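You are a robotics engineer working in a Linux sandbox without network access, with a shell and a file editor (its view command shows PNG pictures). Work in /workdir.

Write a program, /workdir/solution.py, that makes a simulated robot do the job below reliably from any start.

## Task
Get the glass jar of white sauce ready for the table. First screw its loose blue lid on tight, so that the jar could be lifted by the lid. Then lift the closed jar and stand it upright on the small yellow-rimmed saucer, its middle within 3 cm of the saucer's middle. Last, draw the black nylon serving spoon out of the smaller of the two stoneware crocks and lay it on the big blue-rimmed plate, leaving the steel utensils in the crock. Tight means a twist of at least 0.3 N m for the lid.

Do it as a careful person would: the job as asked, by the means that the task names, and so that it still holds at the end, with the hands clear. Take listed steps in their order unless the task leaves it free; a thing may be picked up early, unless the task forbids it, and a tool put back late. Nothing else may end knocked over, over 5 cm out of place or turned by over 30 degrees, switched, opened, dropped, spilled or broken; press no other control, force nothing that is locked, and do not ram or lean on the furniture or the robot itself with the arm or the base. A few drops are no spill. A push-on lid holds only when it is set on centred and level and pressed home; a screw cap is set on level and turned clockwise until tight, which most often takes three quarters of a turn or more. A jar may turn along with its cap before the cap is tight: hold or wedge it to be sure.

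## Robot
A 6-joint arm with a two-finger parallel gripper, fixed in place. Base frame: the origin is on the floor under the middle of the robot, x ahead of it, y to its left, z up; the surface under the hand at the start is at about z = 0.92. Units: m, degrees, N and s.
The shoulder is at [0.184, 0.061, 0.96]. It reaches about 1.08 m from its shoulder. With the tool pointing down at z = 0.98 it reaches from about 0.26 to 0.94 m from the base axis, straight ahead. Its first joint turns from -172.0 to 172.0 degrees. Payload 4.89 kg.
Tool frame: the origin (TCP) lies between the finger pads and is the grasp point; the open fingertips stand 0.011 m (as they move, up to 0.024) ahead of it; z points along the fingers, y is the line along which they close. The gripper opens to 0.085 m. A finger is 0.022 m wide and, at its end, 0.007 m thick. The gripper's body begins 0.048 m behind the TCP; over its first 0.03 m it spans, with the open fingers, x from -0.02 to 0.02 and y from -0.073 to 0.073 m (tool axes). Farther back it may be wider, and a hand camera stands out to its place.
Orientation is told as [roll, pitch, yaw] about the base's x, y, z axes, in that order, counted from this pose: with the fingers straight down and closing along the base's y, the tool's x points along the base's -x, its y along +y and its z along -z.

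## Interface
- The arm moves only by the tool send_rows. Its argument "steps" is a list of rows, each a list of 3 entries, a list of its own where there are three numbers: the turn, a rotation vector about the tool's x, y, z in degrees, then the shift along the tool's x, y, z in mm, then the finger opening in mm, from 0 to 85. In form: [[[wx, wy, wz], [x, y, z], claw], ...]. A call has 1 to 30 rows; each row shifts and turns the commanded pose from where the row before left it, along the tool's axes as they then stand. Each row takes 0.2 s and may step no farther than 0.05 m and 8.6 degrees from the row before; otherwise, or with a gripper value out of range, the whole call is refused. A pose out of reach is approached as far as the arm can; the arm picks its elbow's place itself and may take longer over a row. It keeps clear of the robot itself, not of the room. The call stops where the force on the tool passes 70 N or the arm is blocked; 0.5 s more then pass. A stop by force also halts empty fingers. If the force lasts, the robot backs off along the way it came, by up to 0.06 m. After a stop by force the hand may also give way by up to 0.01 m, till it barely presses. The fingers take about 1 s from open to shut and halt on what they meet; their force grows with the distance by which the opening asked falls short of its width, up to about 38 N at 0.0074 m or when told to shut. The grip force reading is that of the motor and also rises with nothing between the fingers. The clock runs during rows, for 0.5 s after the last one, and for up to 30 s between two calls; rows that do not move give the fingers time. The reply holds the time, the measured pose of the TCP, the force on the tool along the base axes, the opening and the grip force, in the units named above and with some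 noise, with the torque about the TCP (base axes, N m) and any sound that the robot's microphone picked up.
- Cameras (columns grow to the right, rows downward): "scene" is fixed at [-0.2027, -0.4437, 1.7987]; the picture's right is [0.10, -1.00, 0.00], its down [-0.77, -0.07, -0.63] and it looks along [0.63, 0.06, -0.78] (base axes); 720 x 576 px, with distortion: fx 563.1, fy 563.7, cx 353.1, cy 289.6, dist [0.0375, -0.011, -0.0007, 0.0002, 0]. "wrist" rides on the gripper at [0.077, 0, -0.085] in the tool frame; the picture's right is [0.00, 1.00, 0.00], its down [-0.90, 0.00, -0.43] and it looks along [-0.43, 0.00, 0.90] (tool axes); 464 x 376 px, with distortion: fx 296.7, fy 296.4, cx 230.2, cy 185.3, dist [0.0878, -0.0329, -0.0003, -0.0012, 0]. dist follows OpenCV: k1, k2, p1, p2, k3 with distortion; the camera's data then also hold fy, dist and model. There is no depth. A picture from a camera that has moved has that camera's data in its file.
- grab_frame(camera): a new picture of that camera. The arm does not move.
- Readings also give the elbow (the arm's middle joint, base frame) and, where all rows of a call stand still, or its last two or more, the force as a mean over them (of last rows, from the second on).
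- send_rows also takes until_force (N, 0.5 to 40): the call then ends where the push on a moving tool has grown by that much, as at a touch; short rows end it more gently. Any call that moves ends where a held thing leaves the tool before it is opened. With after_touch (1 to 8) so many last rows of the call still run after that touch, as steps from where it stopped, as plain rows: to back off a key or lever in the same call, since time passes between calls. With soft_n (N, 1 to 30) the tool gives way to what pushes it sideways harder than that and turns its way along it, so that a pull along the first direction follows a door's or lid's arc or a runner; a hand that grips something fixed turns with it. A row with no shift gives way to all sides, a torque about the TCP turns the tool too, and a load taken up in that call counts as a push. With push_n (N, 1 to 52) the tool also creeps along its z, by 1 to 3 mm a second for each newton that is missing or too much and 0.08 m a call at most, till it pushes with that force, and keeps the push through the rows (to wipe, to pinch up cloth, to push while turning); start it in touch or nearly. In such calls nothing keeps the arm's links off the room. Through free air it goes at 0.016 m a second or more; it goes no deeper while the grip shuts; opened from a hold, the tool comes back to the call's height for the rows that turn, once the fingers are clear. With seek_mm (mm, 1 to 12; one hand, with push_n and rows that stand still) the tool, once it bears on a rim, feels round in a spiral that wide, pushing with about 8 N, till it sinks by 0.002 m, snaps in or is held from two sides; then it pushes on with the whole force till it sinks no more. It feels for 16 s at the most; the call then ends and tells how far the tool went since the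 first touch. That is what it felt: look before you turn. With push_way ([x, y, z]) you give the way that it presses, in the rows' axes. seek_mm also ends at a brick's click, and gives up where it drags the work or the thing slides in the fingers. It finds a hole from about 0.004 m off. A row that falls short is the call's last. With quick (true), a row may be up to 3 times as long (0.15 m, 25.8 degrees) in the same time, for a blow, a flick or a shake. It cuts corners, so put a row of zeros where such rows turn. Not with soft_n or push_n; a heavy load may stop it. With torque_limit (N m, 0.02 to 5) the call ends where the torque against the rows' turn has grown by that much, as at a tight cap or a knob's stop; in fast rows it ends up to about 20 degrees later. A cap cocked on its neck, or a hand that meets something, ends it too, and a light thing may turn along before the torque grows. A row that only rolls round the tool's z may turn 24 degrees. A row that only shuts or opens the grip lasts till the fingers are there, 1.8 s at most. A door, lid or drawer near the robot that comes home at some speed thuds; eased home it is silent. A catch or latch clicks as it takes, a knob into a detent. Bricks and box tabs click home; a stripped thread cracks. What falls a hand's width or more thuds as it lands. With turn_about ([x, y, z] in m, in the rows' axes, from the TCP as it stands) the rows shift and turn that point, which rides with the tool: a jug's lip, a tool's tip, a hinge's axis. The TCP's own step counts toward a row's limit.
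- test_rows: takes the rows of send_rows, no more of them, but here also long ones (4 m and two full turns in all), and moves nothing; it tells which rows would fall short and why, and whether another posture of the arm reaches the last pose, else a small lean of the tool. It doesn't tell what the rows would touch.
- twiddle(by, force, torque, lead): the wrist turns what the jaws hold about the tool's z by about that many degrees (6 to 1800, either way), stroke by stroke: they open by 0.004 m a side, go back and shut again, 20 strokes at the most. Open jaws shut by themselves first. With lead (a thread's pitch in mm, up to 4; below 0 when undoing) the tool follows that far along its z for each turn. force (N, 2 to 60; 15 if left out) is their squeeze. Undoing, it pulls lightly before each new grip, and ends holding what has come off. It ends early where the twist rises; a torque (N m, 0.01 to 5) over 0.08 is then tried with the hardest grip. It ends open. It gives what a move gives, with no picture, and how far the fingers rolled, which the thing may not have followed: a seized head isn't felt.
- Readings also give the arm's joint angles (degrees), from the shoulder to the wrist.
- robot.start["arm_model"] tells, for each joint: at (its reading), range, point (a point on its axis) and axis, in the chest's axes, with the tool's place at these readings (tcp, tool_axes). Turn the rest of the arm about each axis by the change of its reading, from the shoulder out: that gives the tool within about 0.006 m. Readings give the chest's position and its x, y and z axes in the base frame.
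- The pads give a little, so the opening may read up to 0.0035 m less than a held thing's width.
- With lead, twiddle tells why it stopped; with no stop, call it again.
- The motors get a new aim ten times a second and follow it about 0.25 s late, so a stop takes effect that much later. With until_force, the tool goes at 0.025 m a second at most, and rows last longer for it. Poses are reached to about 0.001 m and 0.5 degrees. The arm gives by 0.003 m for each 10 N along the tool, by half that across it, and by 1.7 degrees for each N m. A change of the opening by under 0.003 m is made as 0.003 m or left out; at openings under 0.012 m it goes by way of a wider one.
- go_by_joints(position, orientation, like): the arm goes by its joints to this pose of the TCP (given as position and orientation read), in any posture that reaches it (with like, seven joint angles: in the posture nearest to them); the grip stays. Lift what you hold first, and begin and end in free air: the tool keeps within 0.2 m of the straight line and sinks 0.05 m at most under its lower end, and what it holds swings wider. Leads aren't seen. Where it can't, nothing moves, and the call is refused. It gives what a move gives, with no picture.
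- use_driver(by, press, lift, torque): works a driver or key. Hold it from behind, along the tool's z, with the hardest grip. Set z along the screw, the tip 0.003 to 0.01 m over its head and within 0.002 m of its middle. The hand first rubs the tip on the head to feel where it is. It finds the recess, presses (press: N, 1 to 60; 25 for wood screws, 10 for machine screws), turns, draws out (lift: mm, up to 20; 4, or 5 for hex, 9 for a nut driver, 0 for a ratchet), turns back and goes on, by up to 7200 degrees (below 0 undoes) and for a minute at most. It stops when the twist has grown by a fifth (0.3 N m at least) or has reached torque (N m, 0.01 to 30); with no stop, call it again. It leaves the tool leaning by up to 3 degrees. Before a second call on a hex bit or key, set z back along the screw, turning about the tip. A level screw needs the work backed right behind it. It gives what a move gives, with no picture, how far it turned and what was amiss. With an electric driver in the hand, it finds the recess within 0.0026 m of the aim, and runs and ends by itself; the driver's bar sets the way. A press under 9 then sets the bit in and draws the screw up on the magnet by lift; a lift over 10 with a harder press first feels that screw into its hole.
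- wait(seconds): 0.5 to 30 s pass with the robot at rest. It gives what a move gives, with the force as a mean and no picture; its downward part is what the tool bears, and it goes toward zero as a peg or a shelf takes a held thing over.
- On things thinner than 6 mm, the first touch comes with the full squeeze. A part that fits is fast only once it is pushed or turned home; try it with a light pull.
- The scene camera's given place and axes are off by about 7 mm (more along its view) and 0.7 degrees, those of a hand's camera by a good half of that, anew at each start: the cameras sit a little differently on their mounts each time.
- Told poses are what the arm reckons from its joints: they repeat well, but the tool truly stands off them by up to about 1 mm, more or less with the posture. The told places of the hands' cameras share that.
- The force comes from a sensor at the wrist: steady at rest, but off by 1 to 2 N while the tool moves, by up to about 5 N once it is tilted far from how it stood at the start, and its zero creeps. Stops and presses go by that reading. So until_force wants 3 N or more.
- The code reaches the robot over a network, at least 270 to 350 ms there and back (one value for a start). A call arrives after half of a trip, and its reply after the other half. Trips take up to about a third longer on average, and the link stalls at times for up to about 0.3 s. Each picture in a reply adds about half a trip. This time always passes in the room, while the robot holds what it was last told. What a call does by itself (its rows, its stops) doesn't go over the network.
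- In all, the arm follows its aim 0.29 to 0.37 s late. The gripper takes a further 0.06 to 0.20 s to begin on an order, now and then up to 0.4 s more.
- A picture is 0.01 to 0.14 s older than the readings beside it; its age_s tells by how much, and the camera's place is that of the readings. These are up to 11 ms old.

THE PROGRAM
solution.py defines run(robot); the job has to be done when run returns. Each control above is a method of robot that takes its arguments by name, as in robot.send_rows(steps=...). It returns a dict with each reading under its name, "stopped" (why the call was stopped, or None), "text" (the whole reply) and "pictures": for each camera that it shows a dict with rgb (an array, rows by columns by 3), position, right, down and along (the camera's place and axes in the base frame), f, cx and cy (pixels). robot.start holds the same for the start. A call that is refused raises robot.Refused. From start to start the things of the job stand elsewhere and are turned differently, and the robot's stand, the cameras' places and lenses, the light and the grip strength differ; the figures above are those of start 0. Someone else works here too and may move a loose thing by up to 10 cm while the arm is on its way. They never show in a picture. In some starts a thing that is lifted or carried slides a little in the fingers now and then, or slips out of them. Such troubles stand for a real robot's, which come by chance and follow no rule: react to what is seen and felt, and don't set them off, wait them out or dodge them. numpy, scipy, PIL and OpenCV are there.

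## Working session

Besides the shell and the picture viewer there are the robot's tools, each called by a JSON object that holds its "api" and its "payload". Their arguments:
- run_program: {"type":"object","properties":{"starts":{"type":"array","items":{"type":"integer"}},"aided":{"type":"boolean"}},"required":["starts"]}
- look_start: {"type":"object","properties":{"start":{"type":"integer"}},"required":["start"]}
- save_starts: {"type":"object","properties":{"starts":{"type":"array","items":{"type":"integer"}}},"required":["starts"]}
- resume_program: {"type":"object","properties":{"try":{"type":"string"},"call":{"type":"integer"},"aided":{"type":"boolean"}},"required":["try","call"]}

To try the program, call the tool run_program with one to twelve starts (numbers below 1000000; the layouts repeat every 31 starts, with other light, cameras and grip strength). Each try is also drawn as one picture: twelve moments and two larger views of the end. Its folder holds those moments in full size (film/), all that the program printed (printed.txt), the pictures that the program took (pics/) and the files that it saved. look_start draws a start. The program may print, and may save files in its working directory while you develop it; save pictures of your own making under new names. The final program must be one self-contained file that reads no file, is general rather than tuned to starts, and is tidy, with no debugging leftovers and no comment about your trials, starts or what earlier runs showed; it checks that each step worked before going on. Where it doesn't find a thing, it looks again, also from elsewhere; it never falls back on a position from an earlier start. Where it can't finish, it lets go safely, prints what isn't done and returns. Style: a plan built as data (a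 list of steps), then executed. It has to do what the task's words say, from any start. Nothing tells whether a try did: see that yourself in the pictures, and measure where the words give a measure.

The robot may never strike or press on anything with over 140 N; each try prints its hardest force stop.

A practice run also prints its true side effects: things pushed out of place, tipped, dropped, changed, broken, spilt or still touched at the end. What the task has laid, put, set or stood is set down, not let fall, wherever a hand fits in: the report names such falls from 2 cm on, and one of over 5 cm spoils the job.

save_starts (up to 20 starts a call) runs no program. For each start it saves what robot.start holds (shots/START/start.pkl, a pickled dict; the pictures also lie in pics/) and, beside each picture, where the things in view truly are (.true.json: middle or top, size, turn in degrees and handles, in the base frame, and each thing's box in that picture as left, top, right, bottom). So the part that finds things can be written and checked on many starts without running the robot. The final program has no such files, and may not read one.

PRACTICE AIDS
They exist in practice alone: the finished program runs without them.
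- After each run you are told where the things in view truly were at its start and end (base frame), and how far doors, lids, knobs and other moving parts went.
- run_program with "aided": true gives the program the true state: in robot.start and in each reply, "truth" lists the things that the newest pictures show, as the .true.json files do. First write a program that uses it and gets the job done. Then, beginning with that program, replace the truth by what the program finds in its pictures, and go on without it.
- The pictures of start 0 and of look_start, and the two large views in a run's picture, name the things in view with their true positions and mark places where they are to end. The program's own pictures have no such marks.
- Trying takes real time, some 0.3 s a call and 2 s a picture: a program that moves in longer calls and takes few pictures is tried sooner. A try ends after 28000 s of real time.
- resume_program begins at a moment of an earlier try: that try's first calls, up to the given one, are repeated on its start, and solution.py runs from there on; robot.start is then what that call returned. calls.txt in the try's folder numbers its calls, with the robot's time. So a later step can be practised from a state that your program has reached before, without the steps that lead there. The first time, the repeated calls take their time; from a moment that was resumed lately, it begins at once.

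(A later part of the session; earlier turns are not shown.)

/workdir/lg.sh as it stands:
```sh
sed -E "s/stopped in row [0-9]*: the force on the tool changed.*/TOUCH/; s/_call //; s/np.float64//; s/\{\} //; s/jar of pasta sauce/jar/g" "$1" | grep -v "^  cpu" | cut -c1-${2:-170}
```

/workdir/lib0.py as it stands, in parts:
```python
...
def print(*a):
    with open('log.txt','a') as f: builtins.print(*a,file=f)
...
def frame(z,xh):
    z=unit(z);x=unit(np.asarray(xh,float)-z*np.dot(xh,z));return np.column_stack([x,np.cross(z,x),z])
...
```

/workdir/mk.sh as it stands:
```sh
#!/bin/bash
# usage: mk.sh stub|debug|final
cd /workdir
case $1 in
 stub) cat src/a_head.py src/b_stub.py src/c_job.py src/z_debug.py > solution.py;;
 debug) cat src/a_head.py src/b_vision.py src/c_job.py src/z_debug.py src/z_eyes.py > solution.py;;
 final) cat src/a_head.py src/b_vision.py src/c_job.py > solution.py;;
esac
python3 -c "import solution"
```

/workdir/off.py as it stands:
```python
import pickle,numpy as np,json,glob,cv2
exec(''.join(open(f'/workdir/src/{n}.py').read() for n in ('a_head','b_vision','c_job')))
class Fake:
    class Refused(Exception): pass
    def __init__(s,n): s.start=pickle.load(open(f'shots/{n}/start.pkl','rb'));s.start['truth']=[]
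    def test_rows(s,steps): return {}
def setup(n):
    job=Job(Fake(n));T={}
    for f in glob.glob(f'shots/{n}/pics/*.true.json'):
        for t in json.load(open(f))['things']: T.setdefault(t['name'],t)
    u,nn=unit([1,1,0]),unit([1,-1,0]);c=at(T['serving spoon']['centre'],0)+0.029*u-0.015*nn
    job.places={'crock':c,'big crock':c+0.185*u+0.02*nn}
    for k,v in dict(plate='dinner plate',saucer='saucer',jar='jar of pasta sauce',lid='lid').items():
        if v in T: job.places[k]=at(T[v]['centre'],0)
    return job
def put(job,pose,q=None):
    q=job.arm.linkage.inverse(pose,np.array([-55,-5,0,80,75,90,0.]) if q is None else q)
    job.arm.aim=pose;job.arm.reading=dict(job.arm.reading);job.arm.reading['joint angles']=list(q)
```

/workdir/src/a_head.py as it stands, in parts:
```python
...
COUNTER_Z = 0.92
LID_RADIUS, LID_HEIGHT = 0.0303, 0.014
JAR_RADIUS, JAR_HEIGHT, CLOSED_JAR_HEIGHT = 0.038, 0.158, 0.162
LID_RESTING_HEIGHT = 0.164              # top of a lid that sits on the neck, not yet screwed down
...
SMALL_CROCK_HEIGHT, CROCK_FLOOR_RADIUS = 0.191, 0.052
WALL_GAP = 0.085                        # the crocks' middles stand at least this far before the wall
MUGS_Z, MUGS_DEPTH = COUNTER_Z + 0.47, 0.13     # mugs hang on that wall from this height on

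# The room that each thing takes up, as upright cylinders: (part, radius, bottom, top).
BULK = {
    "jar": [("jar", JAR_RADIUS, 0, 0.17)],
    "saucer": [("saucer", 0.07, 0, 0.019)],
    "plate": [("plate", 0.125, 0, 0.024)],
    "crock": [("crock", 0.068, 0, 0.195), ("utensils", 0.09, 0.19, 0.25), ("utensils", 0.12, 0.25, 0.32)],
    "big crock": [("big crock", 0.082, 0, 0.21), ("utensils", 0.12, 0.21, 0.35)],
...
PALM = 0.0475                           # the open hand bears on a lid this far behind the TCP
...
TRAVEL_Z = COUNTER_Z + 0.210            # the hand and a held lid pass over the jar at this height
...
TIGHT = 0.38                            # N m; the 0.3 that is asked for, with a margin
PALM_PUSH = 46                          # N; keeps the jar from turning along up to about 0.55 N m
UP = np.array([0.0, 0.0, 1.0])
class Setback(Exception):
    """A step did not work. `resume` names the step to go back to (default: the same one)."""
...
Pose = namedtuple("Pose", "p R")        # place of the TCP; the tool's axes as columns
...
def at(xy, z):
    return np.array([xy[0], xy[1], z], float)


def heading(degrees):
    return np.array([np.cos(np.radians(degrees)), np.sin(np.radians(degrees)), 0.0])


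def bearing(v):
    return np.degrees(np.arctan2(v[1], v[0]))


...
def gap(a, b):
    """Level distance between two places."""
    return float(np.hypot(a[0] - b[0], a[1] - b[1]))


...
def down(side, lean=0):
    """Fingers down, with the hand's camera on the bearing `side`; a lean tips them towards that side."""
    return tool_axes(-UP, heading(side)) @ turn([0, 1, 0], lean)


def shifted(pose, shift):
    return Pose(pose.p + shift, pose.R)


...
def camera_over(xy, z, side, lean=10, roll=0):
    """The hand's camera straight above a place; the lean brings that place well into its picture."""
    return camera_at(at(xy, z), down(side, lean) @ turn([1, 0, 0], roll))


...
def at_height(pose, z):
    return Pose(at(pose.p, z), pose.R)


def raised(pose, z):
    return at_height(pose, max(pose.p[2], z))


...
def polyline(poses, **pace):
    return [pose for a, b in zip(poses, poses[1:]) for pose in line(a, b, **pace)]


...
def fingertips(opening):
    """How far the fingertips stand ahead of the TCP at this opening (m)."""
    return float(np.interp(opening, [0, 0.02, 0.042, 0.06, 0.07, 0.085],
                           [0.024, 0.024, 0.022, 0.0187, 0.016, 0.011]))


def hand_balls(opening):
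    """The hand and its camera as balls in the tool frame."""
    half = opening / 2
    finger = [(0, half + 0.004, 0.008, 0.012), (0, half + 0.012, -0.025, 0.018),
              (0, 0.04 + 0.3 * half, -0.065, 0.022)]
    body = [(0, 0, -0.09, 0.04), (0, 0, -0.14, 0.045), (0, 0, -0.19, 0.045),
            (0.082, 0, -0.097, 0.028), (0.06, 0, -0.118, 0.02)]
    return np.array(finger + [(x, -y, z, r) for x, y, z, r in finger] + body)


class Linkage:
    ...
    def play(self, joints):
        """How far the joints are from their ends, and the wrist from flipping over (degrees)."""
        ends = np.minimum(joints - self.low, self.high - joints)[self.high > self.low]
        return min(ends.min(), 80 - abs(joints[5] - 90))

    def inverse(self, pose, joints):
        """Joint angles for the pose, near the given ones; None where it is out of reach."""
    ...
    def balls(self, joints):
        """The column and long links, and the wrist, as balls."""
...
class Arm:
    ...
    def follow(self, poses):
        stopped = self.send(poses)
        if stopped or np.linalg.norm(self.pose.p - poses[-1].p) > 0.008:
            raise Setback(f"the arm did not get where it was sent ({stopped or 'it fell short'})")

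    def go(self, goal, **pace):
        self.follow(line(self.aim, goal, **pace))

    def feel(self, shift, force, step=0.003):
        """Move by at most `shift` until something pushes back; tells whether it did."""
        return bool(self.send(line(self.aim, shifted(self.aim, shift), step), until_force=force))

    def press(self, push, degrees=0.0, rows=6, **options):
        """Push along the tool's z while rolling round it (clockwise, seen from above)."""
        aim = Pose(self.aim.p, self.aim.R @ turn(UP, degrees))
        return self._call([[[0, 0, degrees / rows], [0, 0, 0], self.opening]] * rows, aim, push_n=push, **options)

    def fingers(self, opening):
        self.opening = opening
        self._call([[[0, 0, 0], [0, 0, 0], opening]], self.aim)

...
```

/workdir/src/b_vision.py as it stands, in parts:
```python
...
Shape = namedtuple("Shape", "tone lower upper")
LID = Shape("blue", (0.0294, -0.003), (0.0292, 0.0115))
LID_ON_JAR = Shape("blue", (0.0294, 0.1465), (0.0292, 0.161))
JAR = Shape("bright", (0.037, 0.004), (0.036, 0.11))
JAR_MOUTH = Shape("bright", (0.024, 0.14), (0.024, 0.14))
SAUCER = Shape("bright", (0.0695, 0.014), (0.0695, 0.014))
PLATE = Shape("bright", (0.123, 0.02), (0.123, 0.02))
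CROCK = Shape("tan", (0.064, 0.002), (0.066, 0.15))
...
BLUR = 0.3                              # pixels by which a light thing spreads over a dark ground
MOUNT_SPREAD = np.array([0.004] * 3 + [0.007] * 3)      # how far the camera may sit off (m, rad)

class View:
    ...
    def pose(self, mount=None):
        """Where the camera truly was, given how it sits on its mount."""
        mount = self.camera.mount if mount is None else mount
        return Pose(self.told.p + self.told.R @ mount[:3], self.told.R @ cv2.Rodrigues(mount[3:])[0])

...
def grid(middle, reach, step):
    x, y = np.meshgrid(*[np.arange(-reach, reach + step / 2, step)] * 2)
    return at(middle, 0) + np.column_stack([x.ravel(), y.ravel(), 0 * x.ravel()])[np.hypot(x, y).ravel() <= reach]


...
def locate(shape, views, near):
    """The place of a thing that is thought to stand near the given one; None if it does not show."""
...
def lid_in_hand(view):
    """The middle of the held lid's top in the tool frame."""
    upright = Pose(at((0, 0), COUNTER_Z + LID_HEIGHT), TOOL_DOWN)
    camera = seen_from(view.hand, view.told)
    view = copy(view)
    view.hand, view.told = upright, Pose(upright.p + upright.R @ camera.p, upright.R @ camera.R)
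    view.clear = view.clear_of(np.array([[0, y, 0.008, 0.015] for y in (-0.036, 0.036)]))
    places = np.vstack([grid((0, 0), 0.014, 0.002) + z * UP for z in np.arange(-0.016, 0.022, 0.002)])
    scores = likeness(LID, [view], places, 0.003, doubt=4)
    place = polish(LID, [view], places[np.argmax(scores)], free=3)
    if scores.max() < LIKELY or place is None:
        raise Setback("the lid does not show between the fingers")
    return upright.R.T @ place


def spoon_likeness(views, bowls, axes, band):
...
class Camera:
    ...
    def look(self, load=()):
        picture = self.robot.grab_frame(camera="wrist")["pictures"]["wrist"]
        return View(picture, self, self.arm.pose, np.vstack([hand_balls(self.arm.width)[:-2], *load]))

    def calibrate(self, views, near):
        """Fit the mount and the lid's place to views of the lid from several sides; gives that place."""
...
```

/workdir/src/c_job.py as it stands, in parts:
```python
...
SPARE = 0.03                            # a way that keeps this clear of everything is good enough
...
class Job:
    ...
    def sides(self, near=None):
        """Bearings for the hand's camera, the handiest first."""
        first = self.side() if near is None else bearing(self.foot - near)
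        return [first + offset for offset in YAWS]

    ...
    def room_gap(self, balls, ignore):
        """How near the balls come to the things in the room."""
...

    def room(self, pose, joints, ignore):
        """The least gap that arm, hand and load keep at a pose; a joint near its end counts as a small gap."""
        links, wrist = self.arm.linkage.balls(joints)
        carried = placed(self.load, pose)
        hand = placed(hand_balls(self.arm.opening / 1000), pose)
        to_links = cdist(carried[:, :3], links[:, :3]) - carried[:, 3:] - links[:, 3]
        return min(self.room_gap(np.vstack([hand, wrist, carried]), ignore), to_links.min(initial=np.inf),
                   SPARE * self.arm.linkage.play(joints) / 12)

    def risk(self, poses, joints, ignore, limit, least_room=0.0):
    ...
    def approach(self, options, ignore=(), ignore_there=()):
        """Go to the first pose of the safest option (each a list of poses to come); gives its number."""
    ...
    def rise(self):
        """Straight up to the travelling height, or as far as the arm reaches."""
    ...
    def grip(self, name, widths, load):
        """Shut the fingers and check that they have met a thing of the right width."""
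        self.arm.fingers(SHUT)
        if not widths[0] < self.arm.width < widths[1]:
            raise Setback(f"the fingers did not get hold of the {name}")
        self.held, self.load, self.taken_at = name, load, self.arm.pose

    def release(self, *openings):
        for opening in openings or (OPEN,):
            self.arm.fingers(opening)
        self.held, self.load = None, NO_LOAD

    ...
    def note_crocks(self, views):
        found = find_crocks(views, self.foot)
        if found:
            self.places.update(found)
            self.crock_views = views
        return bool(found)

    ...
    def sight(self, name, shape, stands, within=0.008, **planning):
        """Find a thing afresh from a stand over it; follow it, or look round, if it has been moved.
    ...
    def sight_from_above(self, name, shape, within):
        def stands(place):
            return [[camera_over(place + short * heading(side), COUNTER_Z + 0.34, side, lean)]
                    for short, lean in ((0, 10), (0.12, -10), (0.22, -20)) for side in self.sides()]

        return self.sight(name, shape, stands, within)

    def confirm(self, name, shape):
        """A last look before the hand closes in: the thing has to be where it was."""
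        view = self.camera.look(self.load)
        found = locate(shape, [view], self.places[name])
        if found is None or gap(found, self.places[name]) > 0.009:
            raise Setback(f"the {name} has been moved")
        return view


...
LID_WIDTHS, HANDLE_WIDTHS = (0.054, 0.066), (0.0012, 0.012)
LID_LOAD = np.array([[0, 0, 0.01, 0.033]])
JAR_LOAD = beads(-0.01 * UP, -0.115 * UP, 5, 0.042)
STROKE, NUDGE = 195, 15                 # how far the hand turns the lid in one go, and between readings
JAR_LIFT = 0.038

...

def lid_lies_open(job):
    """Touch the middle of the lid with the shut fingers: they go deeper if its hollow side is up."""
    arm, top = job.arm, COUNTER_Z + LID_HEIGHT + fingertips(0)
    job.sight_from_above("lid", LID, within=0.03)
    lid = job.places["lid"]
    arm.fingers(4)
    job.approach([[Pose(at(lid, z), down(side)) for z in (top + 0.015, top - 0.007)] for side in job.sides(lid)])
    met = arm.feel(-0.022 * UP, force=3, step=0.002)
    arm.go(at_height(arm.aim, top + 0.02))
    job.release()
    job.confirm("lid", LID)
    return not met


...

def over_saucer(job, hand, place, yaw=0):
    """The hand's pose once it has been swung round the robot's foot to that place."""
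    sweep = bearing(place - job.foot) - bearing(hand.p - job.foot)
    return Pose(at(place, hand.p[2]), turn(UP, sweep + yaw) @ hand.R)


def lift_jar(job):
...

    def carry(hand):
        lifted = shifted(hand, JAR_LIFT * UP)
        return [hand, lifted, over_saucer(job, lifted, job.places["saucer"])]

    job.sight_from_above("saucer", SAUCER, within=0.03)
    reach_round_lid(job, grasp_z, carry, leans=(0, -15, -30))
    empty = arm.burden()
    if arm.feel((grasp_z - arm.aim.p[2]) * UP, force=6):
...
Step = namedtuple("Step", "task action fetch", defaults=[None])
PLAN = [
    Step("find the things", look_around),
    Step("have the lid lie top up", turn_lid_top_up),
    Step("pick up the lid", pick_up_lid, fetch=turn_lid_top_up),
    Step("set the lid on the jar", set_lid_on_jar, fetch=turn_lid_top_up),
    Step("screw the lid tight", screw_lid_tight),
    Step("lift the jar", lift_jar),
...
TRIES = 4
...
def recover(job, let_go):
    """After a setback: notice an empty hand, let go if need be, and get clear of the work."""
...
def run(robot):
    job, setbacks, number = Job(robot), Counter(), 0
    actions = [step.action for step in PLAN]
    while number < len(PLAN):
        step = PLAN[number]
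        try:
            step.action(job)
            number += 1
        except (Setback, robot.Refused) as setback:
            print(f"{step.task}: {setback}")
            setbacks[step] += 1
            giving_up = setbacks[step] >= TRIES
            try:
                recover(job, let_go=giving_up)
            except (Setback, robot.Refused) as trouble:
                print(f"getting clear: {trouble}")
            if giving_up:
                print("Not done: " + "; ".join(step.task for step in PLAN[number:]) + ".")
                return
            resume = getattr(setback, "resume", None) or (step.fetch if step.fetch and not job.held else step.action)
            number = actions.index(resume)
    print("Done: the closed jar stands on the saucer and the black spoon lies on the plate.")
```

```bash
cd /workdir && cp -r src src_bak1 && python3 - <<'E'
s=open('src/b_vision.py').read()
s=s.replace('PLATE = Shape("bright", (0.123, 0.02), (0.123, 0.02))','PLATE = Shape("bright", (0.1215, 0.02), (0.1215, 0.02))')
s=s.replace('''    return upright.R.T @ place

''','''    return upright.R.T @ place + HOLD_BIAS

''')
s=s.replace('''MOUNT_SPREAD =''','''HOLD_BIAS = np.array([0.0006, 0, 0])    # a held lid shows this much farther from the camera than it is
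MOUNT_SPREAD =''')
open('src/b_vision.py','w').write(s)

s=open('src/a_head.py').read()
s=s.replace('''WALL_GAP = 0.085                        # the crocks' middles stand at least this far before the wall
''','''WALL_GAP = 0.085                        # the crocks' middles stand at least this far before the wall
COUNTER_DEPTH = 0.55                    # and the counter reaches at least this far out from it
''')
s=s.replace('''    """The hand and its camera as balls in the tool frame."""''','''    """The two fingers (three each), the hand's body and its camera (the last two) as balls in the tool frame."""''')
open('src/a_head.py','w').write(s)

s=open('src/c_job.py').read()
s=s.replace('''        return min(self.room_gap(np.vstack([hand, wrist, carried]), ignore), to_links.min(initial=np.inf),
                   SPARE * self.arm.linkage.play(joints) / 12)
''','''        to_counter = np.min(np.vstack([hand[6:], wrist]) @ [0, 0, 1, -1]) - COUNTER_Z
        return min(self.room_gap(np.vstack([hand, wrist, carried]), ignore), to_links.min(initial=np.inf),
                   3 * to_counter, SPARE * self.arm.linkage.play(joints) / 12)
''')
s=s.replace('''    def room(self, pose, joints, ignore):
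        """The least gap that arm, hand and load keep at a pose; a joint near its end counts as a small gap."""
''','''    def free_round(self, place):
        """How far the counter is bare round a place on it."""
        wall, out = self.wall()
        return min(self.room_gap(np.array([[*at(place, COUNTER_Z + 0.005), 0]]), ()),
                   COUNTER_DEPTH - (place - wall) @ out)

    def room(self, pose, joints, ignore):
        """The least gap that arm, hand and load keep at a pose; a joint near its end counts as a small gap."""
''')
s=s.replace('''        """A last look before the hand closes in: the thing has to be where it was."""
        view = self.camera.look(self.load)
        found = locate(shape, [view], self.places[name])
        if found is None or gap(found, self.places[name]) > 0.009:
            raise Setback(f"the {name} has been moved")
        return view
''','''        """A last look before the hand closes in: the thing has to be where it was. Gives picture and place."""
        view = self.camera.look(self.load)
        found = locate(shape, [view], self.places[name])
        if found is None or gap(found, self.places[name]) > 0.009:
            raise Setback(f"the {name} has been moved")
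        return view, found
''')
a=s.index('def lid_lies_open(job):');b=s.index('def over_saucer(')
s=s[:a]+'''def calibrate_camera(job):
    """Look at the lid from all round, which shows how the camera sits on the hand."""
    views = [job.sight_from_above("lid", LID, within=0.03)]
    lid = job.places["lid"]
    for offset, z, lean, roll in ((110, 0.36, 22, 14), (-110, 0.31, 14, -14)):
        job.approach([[camera_over(lid, COUNTER_Z + z, side + offset, lean, roll)] for side in job.sides(lid)])
        views.append(job.camera.look())
    job.approach([[Pose(at(lid, COUNTER_Z + 0.05), down(side))] for side in job.sides(lid)])
    views.append(job.camera.look())
    job.places["lid"] = job.camera.calibrate(views, lid)
    job.note_crocks(job.crock_views)


def pick_up_lid(job):
    """Take the lid from above, with the fingertips just clear of what it lies on."""
    arm, grasp_z = job.arm, COUNTER_Z + fingertips(2 * LID_RADIUS) + 0.002
    on_dish = job.free_round(job.places["lid"]) < LID_RADIUS - 0.005

    def stands(place):
        return [[Pose(at(place, z), down(side)) for z in (COUNTER_Z + 0.06, grasp_z)] for side in job.sides(place)]

    arm.fingers(76)
    job.sight("lid", LID, stands, within=0.01, ignore=("plate", "saucer") if on_dish else ())
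    arm.go(Pose(at(job.places["lid"], COUNTER_Z + 0.05), arm.aim.R))
    if arm.feel((grasp_z - arm.aim.p[2]) * UP, force=5):
        if arm.pose.p[2] > grasp_z + (0.025 if on_dish else 0.004):
            raise Setback("the fingers came down on something")
        arm.go(shifted(arm.pose, 0.005 * UP))
    job.grip("lid", LID_WIDTHS, LID_LOAD)
    job.rise()


def move_lid_aside(job):
    """Put the lid where the counter is barest."""
    middle = np.mean([job.places[name] for name in ("plate", "saucer", "jar")], 0)
    spot = max(grid(middle, 0.22, 0.02), key=job.free_round)
    pick_up_lid(job)
    job.approach([[Pose(at(spot, COUNTER_Z + 0.05), down(side))] for side in job.sides()])
    job.arm.feel(-0.04 * UP, force=4)
    job.release(76)
    job.places["lid"] = spot
    job.rise()


def lid_lies_open(job):
    """Touch the middle of the lid with the shut fingers: they go deeper if its hollow side is up."""
    arm, lid, top = job.arm, job.places["lid"], COUNTER_Z + LID_HEIGHT + fingertips(0)
    arm.fingers(4)
    job.approach([[Pose(at(lid, z), down(side)) for z in (top + 0.015, top - 0.007)] for side in job.sides(lid)])
    met = arm.feel(-0.022 * UP, force=3, step=0.002)
    arm.go(at_height(arm.aim, top + 0.02))
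    job.release()
    if not met:
        job.confirm("lid", LID)
    return not met


def turn_lid_over(job):
    """Tip the lid onto its edge, then drag that edge over the counter so that it swivels on in the fingers."""
    arm, hold = job.arm, np.array([0.007, 0, 0.014])

    def tipping(side, last_lean):
        way = [(0, 0.009, -40), (0, 0.05, -40), (0.02, 0.05, last_lean), (0.02, 0.03, last_lean),
               (0.005, 0.025, last_lean), (-0.02, 0.02, last_lean)]
        return [Pose(at(job.places["lid"] + ahead * heading(side), COUNTER_Z + z) - down(side, lean) @ hold,
                     down(side, lean)) for ahead, z, lean in way]

    plans = [tipping(side, lean) for lean in (65, 55) for side in job.sides()]
    poses = plans[job.approach([[shifted(plan[0], 0.05 * UP)] + plan for plan in plans])]
    job.confirm("lid", LID)
    arm.go(poses[0], step=0.008)
    job.grip("lid", LID_WIDTHS, LID_LOAD)
    arm.follow(polyline(poses, step=0.006, swing=6))
    job.release(72)
    job.rise()


def have_lid_top_up(job):
    """A lid that has fallen may lie on a dish, or on its top."""
    for _ in range(5):
        job.sight_from_above("lid", LID, within=0.03)
        room = job.free_round(job.places["lid"]) - LID_RADIUS
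        if room > -0.005 and not lid_lies_open(job):
            return
        (move_lid_aside if room < 0.04 else turn_lid_over)(job)
    raise Setback("the lid does not lie top up on the counter")


def set_lid_on_jar(job):
    arm = job.arm
    seat_z = COUNTER_Z + LID_RESTING_HEIGHT

    def stands(place):
        return [[camera_over(place, COUNTER_Z + 0.33, side), Pose(at(place, seat_z + 0.035), down(side)),
                 Pose(at(place, seat_z), down(side))] for side in job.sides()]

    def over_jar(z):
        R = down(job.side())
        return Pose(at(job.places["jar"], z) - R @ hold, R)

    job.sight("jar", JAR, stands, within=0.02, ignore=("jar",))
    hold = lid_in_hand(job.sight("jar", JAR_MOUTH, stands, within=0.004, ignore=("jar",)))
    arm.go(over_jar(seat_z + 0.035), step=0.02)
    latest = lid_in_hand(job.confirm("jar", JAR)[0])
    if np.linalg.norm(latest - hold) > 0.004:
        hold = np.array([latest[0], hold[1], latest[2]])
    # The lid has about a millimetre of play on the neck: where it meets the rim, try close by.
    for aside in [0 * UP] + [0.0013 * heading(angle) for angle in (0, 120, 240, 60, 180, 300)]:
        arm.go(shifted(over_jar(seat_z + 0.013), aside), step=0.01)
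        if not arm.feel(-0.021 * UP, force=4, step=0.002):
            raise Setback("the lid did not meet the jar")
        if (arm.pose.p + arm.pose.R @ hold)[2] < seat_z + 0.0035:
            break
    else:
        raise Setback("the lid sits on the jar's rim")
    job.release()
    job.places["lid"] = job.places["jar"]
    job.rise()


def reach_round_lid(job, options):
    """Bring the open hand over the lid on the jar, ready for the best of the options; gives its poses.

    `options` gives the lists of poses to choose from for a jar at a place.
    """
    job.sight_from_above("jar", LID_ON_JAR, within=0.006)
    jar, above = job.places["jar"], COUNTER_Z + LID_RESTING_HEIGHT + 0.03
    plans = options(jar)
    poses = plans[job.approach([[at_height(plan[0], above)] + plan for plan in plans], ignore=("jar", "saucer"))]
    seen = job.confirm("jar", LID_ON_JAR)[1]
    if gap(seen, jar) > 0.0025:
        job.places["jar"] = seen
        job.arm.go(shifted(job.arm.aim, seen - jar))
    return poses


def screw_lid_tight(job):
    """Bear on the lid with the palm, which pins the jar to the counter, and turn until it is tight."""
    arm, turned = job.arm, 0
    palm_z = COUNTER_Z + CLOSED_JAR_HEIGHT - PALM

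    def strokes(jar):
        plans = [[Pose(at(jar, palm_z), down(side - nudge * NUDGE)) for nudge in range(nudges + 1)]
                 for nudges in STROKES for side in job.sides(jar)]
        return [plan + [raised(plan[-1], TRAVEL_Z)] for plan in plans]

    while turned < MOST_TURNING:
        nudges = len(reach_round_lid(job, strokes)) - 2
        if not arm.feel((palm_z - 0.008 - arm.aim.p[2]) * UP, force=5) or arm.pose.p[2] > palm_z + 0.006:
            raise Setback("the palm did not come to lie on the lid")
        rest, twists = arm.twist, [0.0]
        arm.press(PALM_PUSH)
        while len(twists) <= nudges and min(twists[-2:]) < TIGHT:
            arm.press(PALM_PUSH, NUDGE, rows=3)
            twists.append(arm.twist - rest)
        arm.press(2)
        job.rise()
        if min(twists[-2:]) >= TIGHT:
            return
        turned += nudges * NUDGE
    raise Setback(f"the lid takes no more than {max(twists):.2f} N m")


'''+s[b:]
s=s.replace('''STROKE, NUDGE = 195, 15                 # how far the hand turns the lid in one go, and between readings
''','''NUDGE, STROKES = 15, (13, 8, 4)         # the lid is turned by nudges, so many in one go as there is room for
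MOST_TURNING = 580
''')
s=s.replace('''    def carry(hand):
        lifted = shifted(hand, JAR_LIFT * UP)
        return [hand, lifted, over_saucer(job, lifted, job.places["saucer"])]

    job.sight_from_above("saucer", SAUCER, within=0.03)
    reach_round_lid(job, grasp_z, carry, leans=(0, -15, -30))
''','''    def carries(jar):
        lifts = [Pose(at(jar, grasp_z + JAR_LIFT), down(side, lean))
                 for lean in (0, -15, -30) for side in job.sides(jar)]
        return [[at_height(lift, grasp_z), lift, over_saucer(job, lift, job.places["saucer"])] for lift in lifts]

    job.sight_from_above("saucer", SAUCER, within=0.03)
    reach_round_lid(job, carries)
''')
s=s.replace('''    Step("have the lid lie top up", turn_lid_top_up),
    Step("pick up the lid", pick_up_lid, fetch=turn_lid_top_up),
    Step("set the lid on the jar", set_lid_on_jar, fetch=turn_lid_top_up),
''','''    Step("calibrate the hand's camera", calibrate_camera),
    Step("have the lid lie top up", have_lid_top_up),
    Step("pick up the lid", pick_up_lid, fetch=have_lid_top_up),
    Step("set the lid on the jar", set_lid_on_jar, fetch=have_lid_top_up),
''')
a=s.index('            giving_up = setbacks[step]');b=s.index('    print("Done:')
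s=s[:a]+'''            giving_up = setbacks[step] >= TRIES
            number = actions.index(getattr(setback, "resume", None) or step.action)
            fetch = PLAN[number].fetch
            try:
                recover(job, let_go=giving_up or not fetch)
            except (Setback, robot.Refused) as trouble:
                print(f"getting clear: {trouble}")
            if fetch and not job.held:
                number = actions.index(fetch)
            if giving_up:
                print("Not done: " + "; ".join(step.task for step in PLAN[number:]) + ".")
                return
'''+s[b:]
open('src/c_job.py','w').write(s)
E
./mk.sh debug; cat > t10.py <<'E'
from off import *
for n in (1,2,3,5,7,8,9,10,11,12,13,14,15,16,17,18,19):
    job=setup(n);w,o=job.wall()
    middle = np.mean([job.places[name] for name in ("plate", "saucer", "jar")], 0)
    spot = max(grid(middle, 0.22, 0.02), key=job.free_round)
    print(n,{k:round((v-w)@o,2) for k,v in job.places.items() if 'crock' not in k},spot.round(2),round(job.free_round(spot),3),round(job.free_round(job.places['lid']),3))
E
python3 t10.py | sed 's/np.float64//g'; grep -n "09_155\|" runs/022_start32/calls.txt | sed -n 64,68p
```

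```text
1 {'plate': (0.46), 'saucer': (0.47), 'jar': (0.39), 'lid': (0.54)} [ 0.46 -0.62  0.  ] 0.136 0.009
2 {'plate': (0.49), 'saucer': (0.3), 'jar': (0.32), 'lid': (0.52)} [ 0.44 -0.71  0.  ] 0.134 0.033
3 {'plate': (0.46), 'saucer': (0.33), 'jar': (0.37), 'lid': (0.53)} [ 0.41 -0.65  0.  ] 0.154 0.017
5 {'plate': (0.46), 'saucer': (0.36), 'jar': (0.27), 'lid': (0.53)} [ 0.34 -0.52  0.  ] 0.125 0.023
7 {'plate': (0.46), 'saucer': (0.21), 'jar': (0.33), 'lid': (0.54)} [ 0.58 -0.36  0.  ] 0.141 0.007
8 {'plate': (0.45), 'saucer': (0.47), 'jar': (0.36), 'lid': (0.54)} [ 0.49 -0.42  0.  ] 0.147 0.011
9 {'plate': (0.45), 'saucer': (0.52), 'jar': (0.36), 'lid': (0.54)} [ 0.36 -0.57  0.  ] 0.193 0.012
10 {'plate': (0.41), 'saucer': (0.34), 'jar': (0.31), 'lid': (0.49)} [ 0.48 -0.75  0.  ] 0.142 0.061
11 {'plate': (0.48), 'saucer': (0.2), 'jar': (0.33), 'lid': (0.53)} [ 0.3  -0.51  0.  ] 0.148 0.023
12 {'plate': (0.45), 'saucer': (0.33), 'jar': (0.51), 'lid': (0.45)} [ 0.42 -0.57  0.  ] 0.181 0.089
13 {'plate': (0.39), 'saucer': (0.31), 'jar': (0.28), 'lid': (0.53)} [ 0.41 -0.39  0.  ] 0.118 0.021
14 {'plate': (0.44), 'saucer': (0.46), 'jar': (0.29), 'lid': (0.51)} [ 0.26 -0.7   0.  ] 0.128 0.04
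15 {'plate': (0.45), 'saucer': (0.41), 'jar': (0.37), 'lid': (0.54)} [ 0.33 -0.58  0.  ] 0.178 0.013
16 {'plate': (0.45), 'saucer': (0.32), 'jar': (0.27), 'lid': (0.53)} [ 0.31 -0.49  0.  ] 0.133 0.015
17 {'plate': (0.46), 'saucer': (0.22), 'jar': (0.41), 'lid': (0.54)} [ 0.47 -0.43  0.  ] 0.162 0.011
18 {'plate': (0.52), 'saucer': (0.31), 'jar': (0.33), 'lid': (0.46)} [ 0.52 -0.48  0.  ] 0.13 0.09
19 {'plate': (0.52), 'saucer': (0.3), 'jar': (0.43), 'lid': (0.54)} [ 0.49 -0.44  0.  ] 0.134 0.011
64:64 86.5 s send_rows
65:65 87.8 s send_rows
66:66 90.0 s send_rows
67:67 92.0 s send_rows
68:68 92.4 s test_rows
```

```bash
cd /workdir && python3 - <<'E'
s=open('src/a_head.py').read()
s=s.replace("COUNTER_DEPTH = 0.55                    # and the counter reaches at least this far out from it","COUNTER_DEPTH = 0.58                    # and the counter reaches at least this far out from it")
open('src/a_head.py','w').write(s)
s=open('src/c_job.py').read()
s=s.replace('''def pick_up_lid(job):
''','''def dishes_under_lid(job):
    return tuple(name for name in ("plate", "saucer")
                 if gap(job.places["lid"], job.places[name]) < BULK[name][0][1] + LID_RADIUS - 0.005)


def pick_up_lid(job):
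''')
s=s.replace('''    on_dish = job.free_round(job.places["lid"]) < LID_RADIUS - 0.005
''','''    dishes = dishes_under_lid(job)
''')
s=s.replace('''ignore=("plate", "saucer") if on_dish else ())''','''ignore=dishes)''')
s=s.replace("(0.025 if on_dish else 0.004)","(0.025 if dishes else 0.004)")
s=s.replace('''        room = job.free_round(job.places["lid"]) - LID_RADIUS
        if room > -0.005 and not lid_lies_open(job):
            return
        (move_lid_aside if room < 0.04 else turn_lid_over)(job)
''','''        if not dishes_under_lid(job) and not lid_lies_open(job):
            return
        if job.free_round(job.places["lid"]) < LID_RADIUS + 0.05:
            move_lid_aside(job)
        else:
            turn_lid_over(job)
''')
open('src/c_job.py','w').write(s)
E
./mk.sh debug
```

```text
(no output)
```

{"api": "resume_program", "payload": {"try": "022_start32", "call": 67, "aided": true}}

```text
start 32: the program ran to its end; ended at 552 s after 273 calls; force stops 0; side effects: none; picture: runs/023_start32/film.png
truly, at the start (base frame, m): jar of pasta sauce middle [0.487, -0.445, 0.999], turned 16.0 degrees; saucer middle [0.231, -0.539, 0.929], turned -92.0 degrees; serving spoon middle [0.685, -0.696, 1.077], turned -130.0 degrees; dinner plate middle [0.669, -0.208, 0.932], turned 135.0 degrees; lid middle [0.351, -0.356, 0.927], turned 135.0 degrees
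truly, at the end (base frame, m): serving spoon middle [0.688, -0.524, 0.929], turned -50.0 degrees; dinner plate middle [0.669, -0.208, 0.932], turned 135.0 degrees; poppy mug middle [0.824, -0.591, 1.473], turned -133.0 degrees; poppy mug middle [0.719, -0.697, 1.473], turned -135.0 degrees; slotted turner middle [0.671, -0.647, 1.074], turned 115.0 degrees; slotted turner middle [0.814, -0.582, 1.092], turned -150.0 degrees; spatula middle [0.855, -0.52, 1.069], turned 29.0 degrees; serving spoon middle [0.718, -0.657, 1.063], turned -2.0 degrees; big stoneware crock middle [0.84, -0.55, 1.023], turned 135.0 degrees; small stoneware crock middle [0.694, -0.667, 1.016], turned 135.0 degrees
lay the spoon on the plate: the held thing slipped out of the fingers
take hold of the black spoon: there is no clear way for the arm
take hold of the black spoon: there is no clear way for the arm
take hold of the black spoon: there is no clear way for the arm
take hold of the black spoon: there is no clear way for the arm
Not done: take hold of the black spoon; draw the spoon out of the crock; lay the spoon on the plate; check the spoon on the plate.
```

```bash
cd /workdir && ./lg.sh runs/023_start32/log.txt 170 | sed -n '/STEP have the lid/,/STEP screw/p' | grep -v "approach option 0\|look \[" | head -80; ./lg.sh runs/023_start32/log.txt 200 | sed -n '/STEP draw/,$p' | grep -v "test_rows" | head -30
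```

```text
STEP have the lid lie top up
    8 t 154.3 p [0.2712, -0.5075, 1.1624] F [-0.2, 0.5, -0.2] Tz 0.0 w 0.0851 0.0 j7 20.6
      locate LID 0.80 [ 0.2862 -0.4491] 
    1 t 157.4 p [0.271, -0.508, 1.1625] F [0.5, 0.4, -0.5] Tz 0.03 w 0.004 0.0 j7 20.5
    11 t 161.1 p [0.2852, -0.4484, 0.9732] F [0.0, -0.2, 0.0] Tz 0.02 w 0.004 0.1 j7 -15.7
    {'until_force': 3} 12 t 164.5 p [0.2854, -0.4483, 0.9513] F [-0.1, 0.0, 0.1] Tz 0.01 w 0.004 0.1 j7 -15.6
    1 t 165.8 p [0.2853, -0.4483, 0.9784] F [-0.3, 0.3, -0.3] Tz -0.02 w 0.004 0.1 j7 -15.6
    1 t 168.2 p [0.2854, -0.4483, 0.9785] F [-0.4, -0.4, -0.7] Tz -0.02 w 0.0851 0.0 j7 -15.6
      locate LID 0.79 [ 0.2872 -0.4496] 
STEP pick up the lid
    1 t 170.5 p [0.2854, -0.4483, 0.9785] F [0.0, -0.2, -0.2] Tz -0.01 w 0.076 0.2 j7 -15.6
    13 t 174.6 p [0.2852, -0.4483, 0.9807] F [0.2, 0.1, 0.0] Tz 0.0 w 0.076 0.0 j7 24.6
    approach option 3 of 18 cpu 0.0
      locate LID 0.79 [ 0.2866 -0.4494] 
    1 t 176.4 p [0.286, -0.4487, 0.9702] F [0.1, 0.2, 0.7] Tz 0.01 w 0.076 0.0 j7 24.7
    {'until_force': 5} 10 t 179.5 p [0.2861, -0.4486, 0.9414] F [0.5, 0.2, 0.5] Tz 0.0 w 0.076 0.1 j7 24.7
    1 t 181.8 p [0.2861, -0.4486, 0.9415] F [0.2, -0.2, 0.4] Tz 0.01 w 0.0608 22.3 j7 24.7
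    13 t 185.5 p [0.2858, -0.4484, 1.1308] F [0.1, -0.1, 0.0] Tz -0.02 w 0.0608 21.6 j7 24.6
    22 t 191.3 p [0.4529, -0.6154, 0.9709] F [0.0, -0.2, 0.2] Tz 0.01 w 0.0608 21.4 j7 35.3
    {'until_force': 4} 14 t 194.7 p [0.4522, -0.6146, 0.9412] F [0.5, -0.2, 1.0] Tz 0.02 w 0.0608 22.3 j7 35.3 TOUCH
    1 t 196.4 p [0.4522, -0.6146, 0.9412] F [0.7, -0.4, 0.1] Tz 0.01 w 0.076 0.0 j7 35.3
    13 t 200.1 p [0.4523, -0.6146, 1.1299] F [0.0, -0.3, -0.4] Tz -0.02 w 0.076 0.1 j7 35.3
    5 t 202.8 p [0.4198, -0.6669, 1.1624] F [0.4, -0.2, -0.6] Tz 0.02 w 0.076 0.1 j7 48.7
    approach option 1 of 54 cpu 0.1
      locate LID 0.80 [ 0.4518 -0.6146] 
    1 t 205.7 p [0.42, -0.6667, 1.1624] F [0.8, -0.4, -0.3] Tz 0.02 w 0.0036 0.1 j7 48.7
    14 t 209.9 p [0.4517, -0.615, 0.9729] F [0.5, -0.6, 0.4] Tz 0.01 w 0.0036 0.0 j7 -10.6
    {'until_force': 3} 12 t 213.4 p [0.452, -0.6151, 0.9511] F [0.6, -0.1, 0.0] Tz 0.01 w 0.0036 0.0 j7 -10.5
    1 t 214.6 p [0.4519, -0.615, 0.9778] F [0.4, -0.4, -0.4] Tz -0.02 w 0.0036 0.1 j7 -10.5
    1 t 217.1 p [0.452, -0.615, 0.9778] F [0.1, -0.3, -0.4] Tz -0.02 w 0.0851 0.0 j7 -10.5
      locate LID 0.81 [ 0.4518 -0.6154] 
    20 t 226.3 p [0.4483, -0.6161, 0.9944] F [0.4, 0.2, 0.4] Tz 0.07 w 0.0851 0.1 j7 -107.1
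    approach option 8 of 36 cpu 3.2
      locate LID 0.80 [ 0.4575 -0.6128] 
    7 t 229.4 p [0.4484, -0.6161, 0.944] F [0.0, -0.3, 1.0] Tz 0.11 w 0.0851 0.1 j7 -107.0
    1 t 232.0 p [0.4484, -0.6161, 0.9442] F [0.1, 0.1, 1.0] Tz 0.07 w 0.0604 21.9 j7 -107.0
    30 t 239.1 p [0.4526, -0.6148, 0.9499] F [-0.6, -0.7, 5.8] Tz 0.01 w 0.0604 21.7 j7 -55.4
    7 t 241.5 p [0.4843, -0.6014, 0.94] F [-2.0, -0.2, 3.7] Tz -0.05 w 0.06 20.0 j7 -51.5 the forearm leant on something, up to 19 N
    1 t 243.2 p [0.4843, -0.6014, 0.9399] F [-0.9, 0.3, 2.6] Tz -0.01 w 0.072 0.0 j7 -51.5
    13 t 246.8 p [0.4847, -0.601, 1.131] F [-0.7, 0.2, 2.2] Tz -0.06 w 0.072 0.0 j7 -51.6
    12 t 253.8 p [0.4599, -0.5544, 1.1641] F [0.6, -0.6, 0.5] Tz -0.03 w 0.072 0.1 j7 -146.5
    approach option 6 of 54 cpu 2.1
      locate LID 0.80 [ 0.4768 -0.6076] err [-1.2  0.4]
    1 t 256.6 p [0.46, -0.5544, 1.164] F [0.7, -0.8, 0.1] Tz -0.03 w 0.0032 0.0 j7 -146.4
    23 t 262.7 p [0.4763, -0.6077, 0.9743] F [0.0, -0.2, 0.1] Tz 0.02 w 0.0032 0.1 j7 -10.5
    {'until_force': 3} 12 t 265.8 p [0.4764, -0.6076, 0.9579] F [0.5, -0.7, 0.3] Tz 0.01 w 0.0032 0.0 j7 -10.5 TOUCH
    1 t 267.0 p [0.4766, -0.6077, 0.9776] F [0.7, -0.4, -0.5] Tz -0.02 w 0.0032 0.1 j7 -10.5
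    1 t 269.3 p [0.4767, -0.6077, 0.9781] F [0.5, -0.4, -0.4] Tz -0.01 w 0.0851 0.0 j7 -10.5
STEP pick up the lid
    1 t 270.7 p [0.4767, -0.6077, 0.9781] F [0.4, -0.1, -0.7] Tz -0.02 w 0.076 0.0 j7 -10.5
    9 t 273.9 p [0.4768, -0.6072, 0.9801] F [0.5, -0.1, 0.3] Tz 0.01 w 0.076 0.1 j7 -10.5
      locate LID 0.81 [ 0.477  -0.6097] err [ 0.  -1.7]
    1 t 275.8 p [0.4775, -0.6095, 0.9704] F [0.0, -0.1, 0.1] Tz 0.02 w 0.076 0.0 j7 -10.5
    {'until_force': 5} 10 t 278.8 p [0.4772, -0.61, 0.941] F [0.4, -0.5, 0.5] Tz 0.02 w 0.076 0.1 j7 -10.5
    1 t 281.3 p [0.4773, -0.61, 0.9411] F [0.1, -0.2, 0.3] Tz 0.02 w 0.06 21.5 j7 -10.5
    13 t 285.0 p [0.4776, -0.6097, 1.1302] F [0.1, -0.2, -0.4] Tz 0.0 w 0.06 20.5 j7 -10.5
STEP set the lid on the jar
    9 t 288.2 p [0.5129, -0.4929, 1.1538] F [0.4, -0.6, -0.5] Tz -0.01 w 0.06 20.4 j7 -3.0
     moved lid [0.477, -0.608, 0.927] [0.511, -0.49, 1.145] 72.0 10
      locate JAR 0.80 [ 0.4875 -0.4469] err [ 0.5 -1.9]
    3 t 290.8 p [0.5219, -0.4976, 1.1537] F [-0.5, 0.2, -0.2] Tz 0.0 w 0.06 20.8 j7 -2.6
     moved lid [0.511, -0.49, 1.145] [0.52, -0.495, 1.145] 72.0 10
      locate JAR_MOUTH 0.78 [ 0.4873 -0.4471] err [ 0.3 -2.1]
      hold 0.85 [-1.1 -1.1  6.7] err [-2.8 -1.   4.6]
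    4 t 293.4 p [0.488, -0.4457, 1.1264] F [0.7, -0.6, -0.2] Tz 0.02 w 0.06 20.4 j7 -3.0
     moved lid [0.52, -0.495, 1.145] [0.487, -0.444, 1.117] 73.0 0
      locate JAR 0.83 [ 0.4863 -0.4456] err [-0.7 -0.6]
      hold 0.85 [-1.4 -1.3  7.1] err [-3.4 -1.4  4.7]
    3 t 295.7 p [0.4881, -0.4457, 1.1043] F [0.4, -0.5, 0.4] Tz 0.02 w 0.06 20.3 j7 -3.0
    {'until_force': 4} 11 t 298.8 p [0.4882, -0.446, 1.087] F [0.3, -0.9, 0.2] Tz 0.02 w 0.06 20.7 j7 -3.0 TOUCH
    1 t 300.5 p [0.4882, -0.446, 1.087] F [0.1, 0.0, 0.2] Tz 0.03 w 0.0847 0.0 j7 -2.9
    3 t 302.1 p [0.488, -0.4461, 1.1303] F [0.1, -0.4, -0.4] Tz -0.01 w 0.0847 0.1 j7 -2.9
STEP screw the lid tight
STEP draw the spoon out of the crock
    24 t 452.9 p [0.5127, -0.7271, 1.3377] F [1.2, 0.1, 2.3] Tz -0.07 w 0.0029 17.2 j7 16.6
    8 t 455.5 p [0.4192, -0.6102, 1.3378] F [1.5, -0.3, 2.4] Tz -0.03 w 0.0029 17.6 j7 13.1
STEP lay the spoon on the plate
    30 t 461.0 p [0.61, -0.4176, 1.225] F [1.0, -0.8, 0.6] Tz 0.04 w 0.0 17.2 j7 -16.7 heard: thud stopped in row 19: the held thing left the tool; the commanded pose is now the measured one
SETBACK Setback('the held thing slipped out of the fingers')
    1 t 462.3 p [0.61, -0.4176, 1.225] F [0.5, -0.4, 0.2] Tz 0.03 w 0.0 18.0 j7 -16.6
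    1 t 464.7 p [0.61, -0.4176, 1.225] F [1.0, -0.3, 0.3] Tz 0.01 w 0.0851 0.1 j7 -16.6
    1 t 466.0 p [0.61, -0.4176, 1.225] F [0.9, -0.3, 0.0] Tz 0.02 w 0.0851 0.1 j7 -16.6
STEP take hold of the black spoon
    8 t 469.0 p [0.5456, -0.5094, 1.2673] F [1.9, -0.1, 1.7] Tz -0.11 w 0.0851 0.1 j7 -9.7
    approach option 0 of 2 cpu 0.0
     moved serving spoon [0.685, -0.697, 1.077] [0.688, -0.524, 0.929] -50.0 28
  look ['grip_spoon', 'g', 'run']
    7 t 472.4 p [0.4965, -0.5835, 1.2674] F [1.2, -0.1, 1.4] Tz 0.02 w 0.0851 0.0 j7 -41.7
    approach option 0 of 2 cpu 0.0
  look ['grip_spoon', 'g', 'run']
    7 t 475.8 p [0.4827, -0.6714, 1.2671] F [1.0, 0.1, 0.7] Tz 0.08 w 0.0851 0.1 j7 -82.8
    approach option 0 of 2 cpu 0.0
  look ['grip_spoon', 'g', 'run']
      spoon 0.32 [ 0.619 -0.593  1.183] [-0.16  0.44  0.89] [ 0.91  0.41 -0.04]
      spoon 0.30 [ 0.661 -0.629  1.218] [-0.23  0.26  0.94] [0.88 0.47 0.09]
      spoon 0.31 [ 0.65  -0.586  1.203] [-0.34  0.56  0.76] [-0.77  0.3  -0.56]
    16 t 481.9 p [0.6218, -0.4631, 1.2673] F [1.1, -0.7, 2.1] Tz -0.07 w 0.0851 0.1 j7 18.3
    approach option 0 of 2 cpu 0.0
     moved poppy mug [0.719, -0.697, 1.473] [0.824, -0.591, 1.473] -133.0 69
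  look ['grip_spoon', 'g', 'run']
SETBACK Setback('there is no clear way for the arm')
    1 t 484.0 p [0.6217, -0.4632, 1.2673] F [0.8, -0.8, 1.9] Tz -0.03 w 0.0851 0.1 j7 18.3
    6 t 486.3 p [0.5963, -0.3894, 1.3298] F [1.4, -0.7, 1.8] Tz -0.12 w 0.0851 0.0 j7 21.4
```

View /workdir/runs/023_start32/film.png

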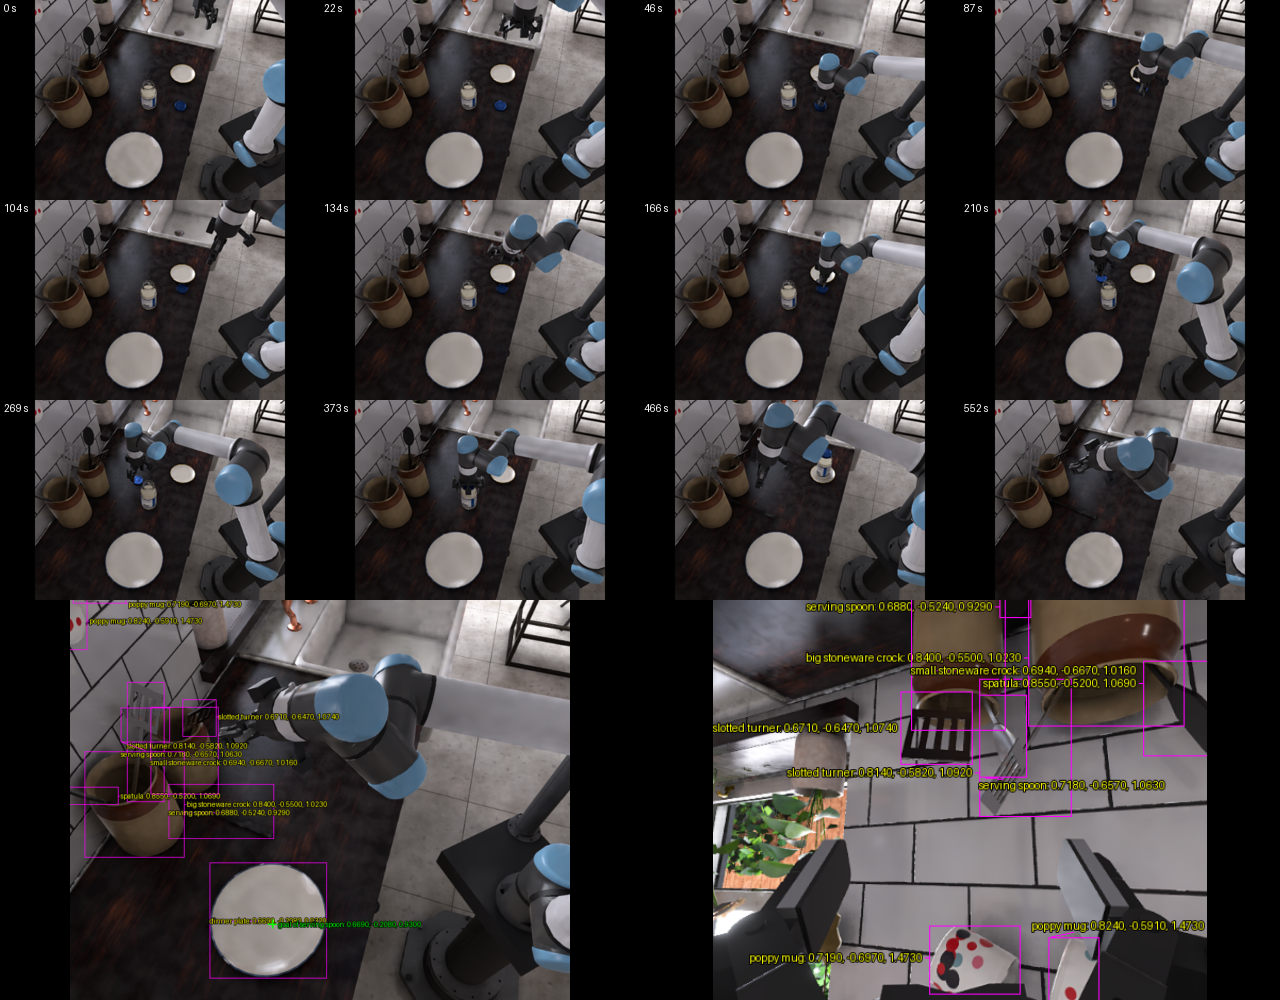

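```bash
cd /workdir && grep -n "4[56][0-9]\.[0-9] s" runs/023_start32/calls.txt | head -20; cat > t13.py <<'E'
from off import *
job=setup(1);lid=at((0.452,-0.615),0);job.places['lid']=lid
hold=np.array([0.007,0,0.014])
side=bearing(np.array([0.4526-0.4843,-0.6148+0.6014]));print(side,bearing(lid-job.foot))
for lean in (65,55):
  R=down(side,lean);pose=Pose(np.array([0.4843,-0.6014,0.94]),R)
  q=job.arm.linkage.inverse(pose,np.array([-55,15,0,90,75,90,-50.]));print(q.round())
  links,wrist=job.arm.linkage.balls(q)
  print(links[-9:].round(3));print(wrist.round(3))
  print([round(job.room_gap(b[None],()),3) for b in links[-9:]],[round(job.room_gap(b[None],()),3) for b in wrist])
E
python3 t13.py | sed 's/np.float64//g'; python3 - <<'E'
import cv2
a=cv2.imread('/workdir/runs/023_start32/film/'+sorted(__import__('os').listdir('/workdir/runs/023_start32/film'))[10]);print(a.shape)
E
ls runs/023_start32/pics | tail -25 | tr '\n' ' '
```

```text
274:274 452.9 s send_rows
275:275 455.5 s send_rows
276:276 456.4 s test_rows
277:277 461.0 s send_rows
278:278 462.3 s send_rows
279:279 464.7 s send_rows
280:280 466.0 s send_rows
281:281 466.4 s test_rows
282:282 469.0 s send_rows
283:283 469.4 s grab_frame
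284:284 469.9 s test_rows
-157.08559072472778 -57.486629732062056
[-49.  54.   0.  53.  73. 149. -52.]
[[ 0.192 -0.339  1.212  0.05 ]
 [ 0.235 -0.364  1.198  0.05 ]
 [ 0.278 -0.388  1.183  0.05 ]
 [ 0.321 -0.413  1.169  0.05 ]
 [ 0.364 -0.438  1.155  0.05 ]
 [ 0.407 -0.462  1.141  0.05 ]
 [ 0.45  -0.487  1.126  0.05 ]
 [ 0.493 -0.512  1.112  0.05 ]
 [ 0.536 -0.537  1.098  0.05 ]]
[[ 0.521 -0.55   1.098  0.05 ]
 [ 0.558 -0.518  1.098  0.05 ]
 [ 0.595 -0.485  1.098  0.05 ]
 [ 0.632 -0.453  1.098  0.05 ]
 [ 0.632 -0.453  1.098  0.05 ]
 [ 0.617 -0.502  1.049  0.05 ]
 [ 0.603 -0.551  1.     0.05 ]]
[(0.252), (0.201), (0.152), (0.103), (0.057), (0.017), (-0.009), (-0.013), (0.016)] [(0.022), (0.014), (0.027), (0.057), (0.057), (0.054), (0.028)]
[-50.  50.   0.  58.  85. 142. -62.]
[[ 0.172 -0.328  1.235  0.05 ]
 [ 0.214 -0.354  1.22   0.05 ]
 [ 0.256 -0.38   1.205  0.05 ]
 [ 0.299 -0.405  1.191  0.05 ]
 [ 0.341 -0.431  1.176  0.05 ]
 [ 0.383 -0.457  1.161  0.05 ]
 [ 0.425 -0.482  1.146  0.05 ]
 [ 0.468 -0.508  1.132  0.05 ]
 [ 0.51  -0.534  1.117  0.05 ]]
[[ 0.495 -0.546  1.117  0.05 ]
 [ 0.532 -0.515  1.117  0.05 ]
 [ 0.57  -0.484  1.117  0.05 ]
 [ 0.608 -0.453  1.117  0.05 ]
 [ 0.608 -0.453  1.117  0.05 ]
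 [ 0.6   -0.504  1.069  0.05 ]
 [ 0.591 -0.556  1.022  0.05 ]]
[(0.281), (0.232), (0.182), (0.134), (0.089), (0.047), (0.016), (0.0), (0.01)] [(0.019), (0.003), (0.01), (0.037), (0.037), (0.039), (0.032)]
(400, 640, 3)
336_wrist.png 343_wrist.json 343_wrist.png 346_wrist.json 346_wrist.png 349_wrist.json 349_wrist.png 352_wrist.json 352_wrist.png 358_wrist.json 358_wrist.png 361_wrist.json 361_wrist.png 365_wrist.json 365_wrist.png 368_wrist.json 368_wrist.png 374_wrist.json 374_wrist.png 377_wrist.json 377_wrist.png 380_wrist.json 380_wrist.png 384_wrist.json 384_wrist.png 
```

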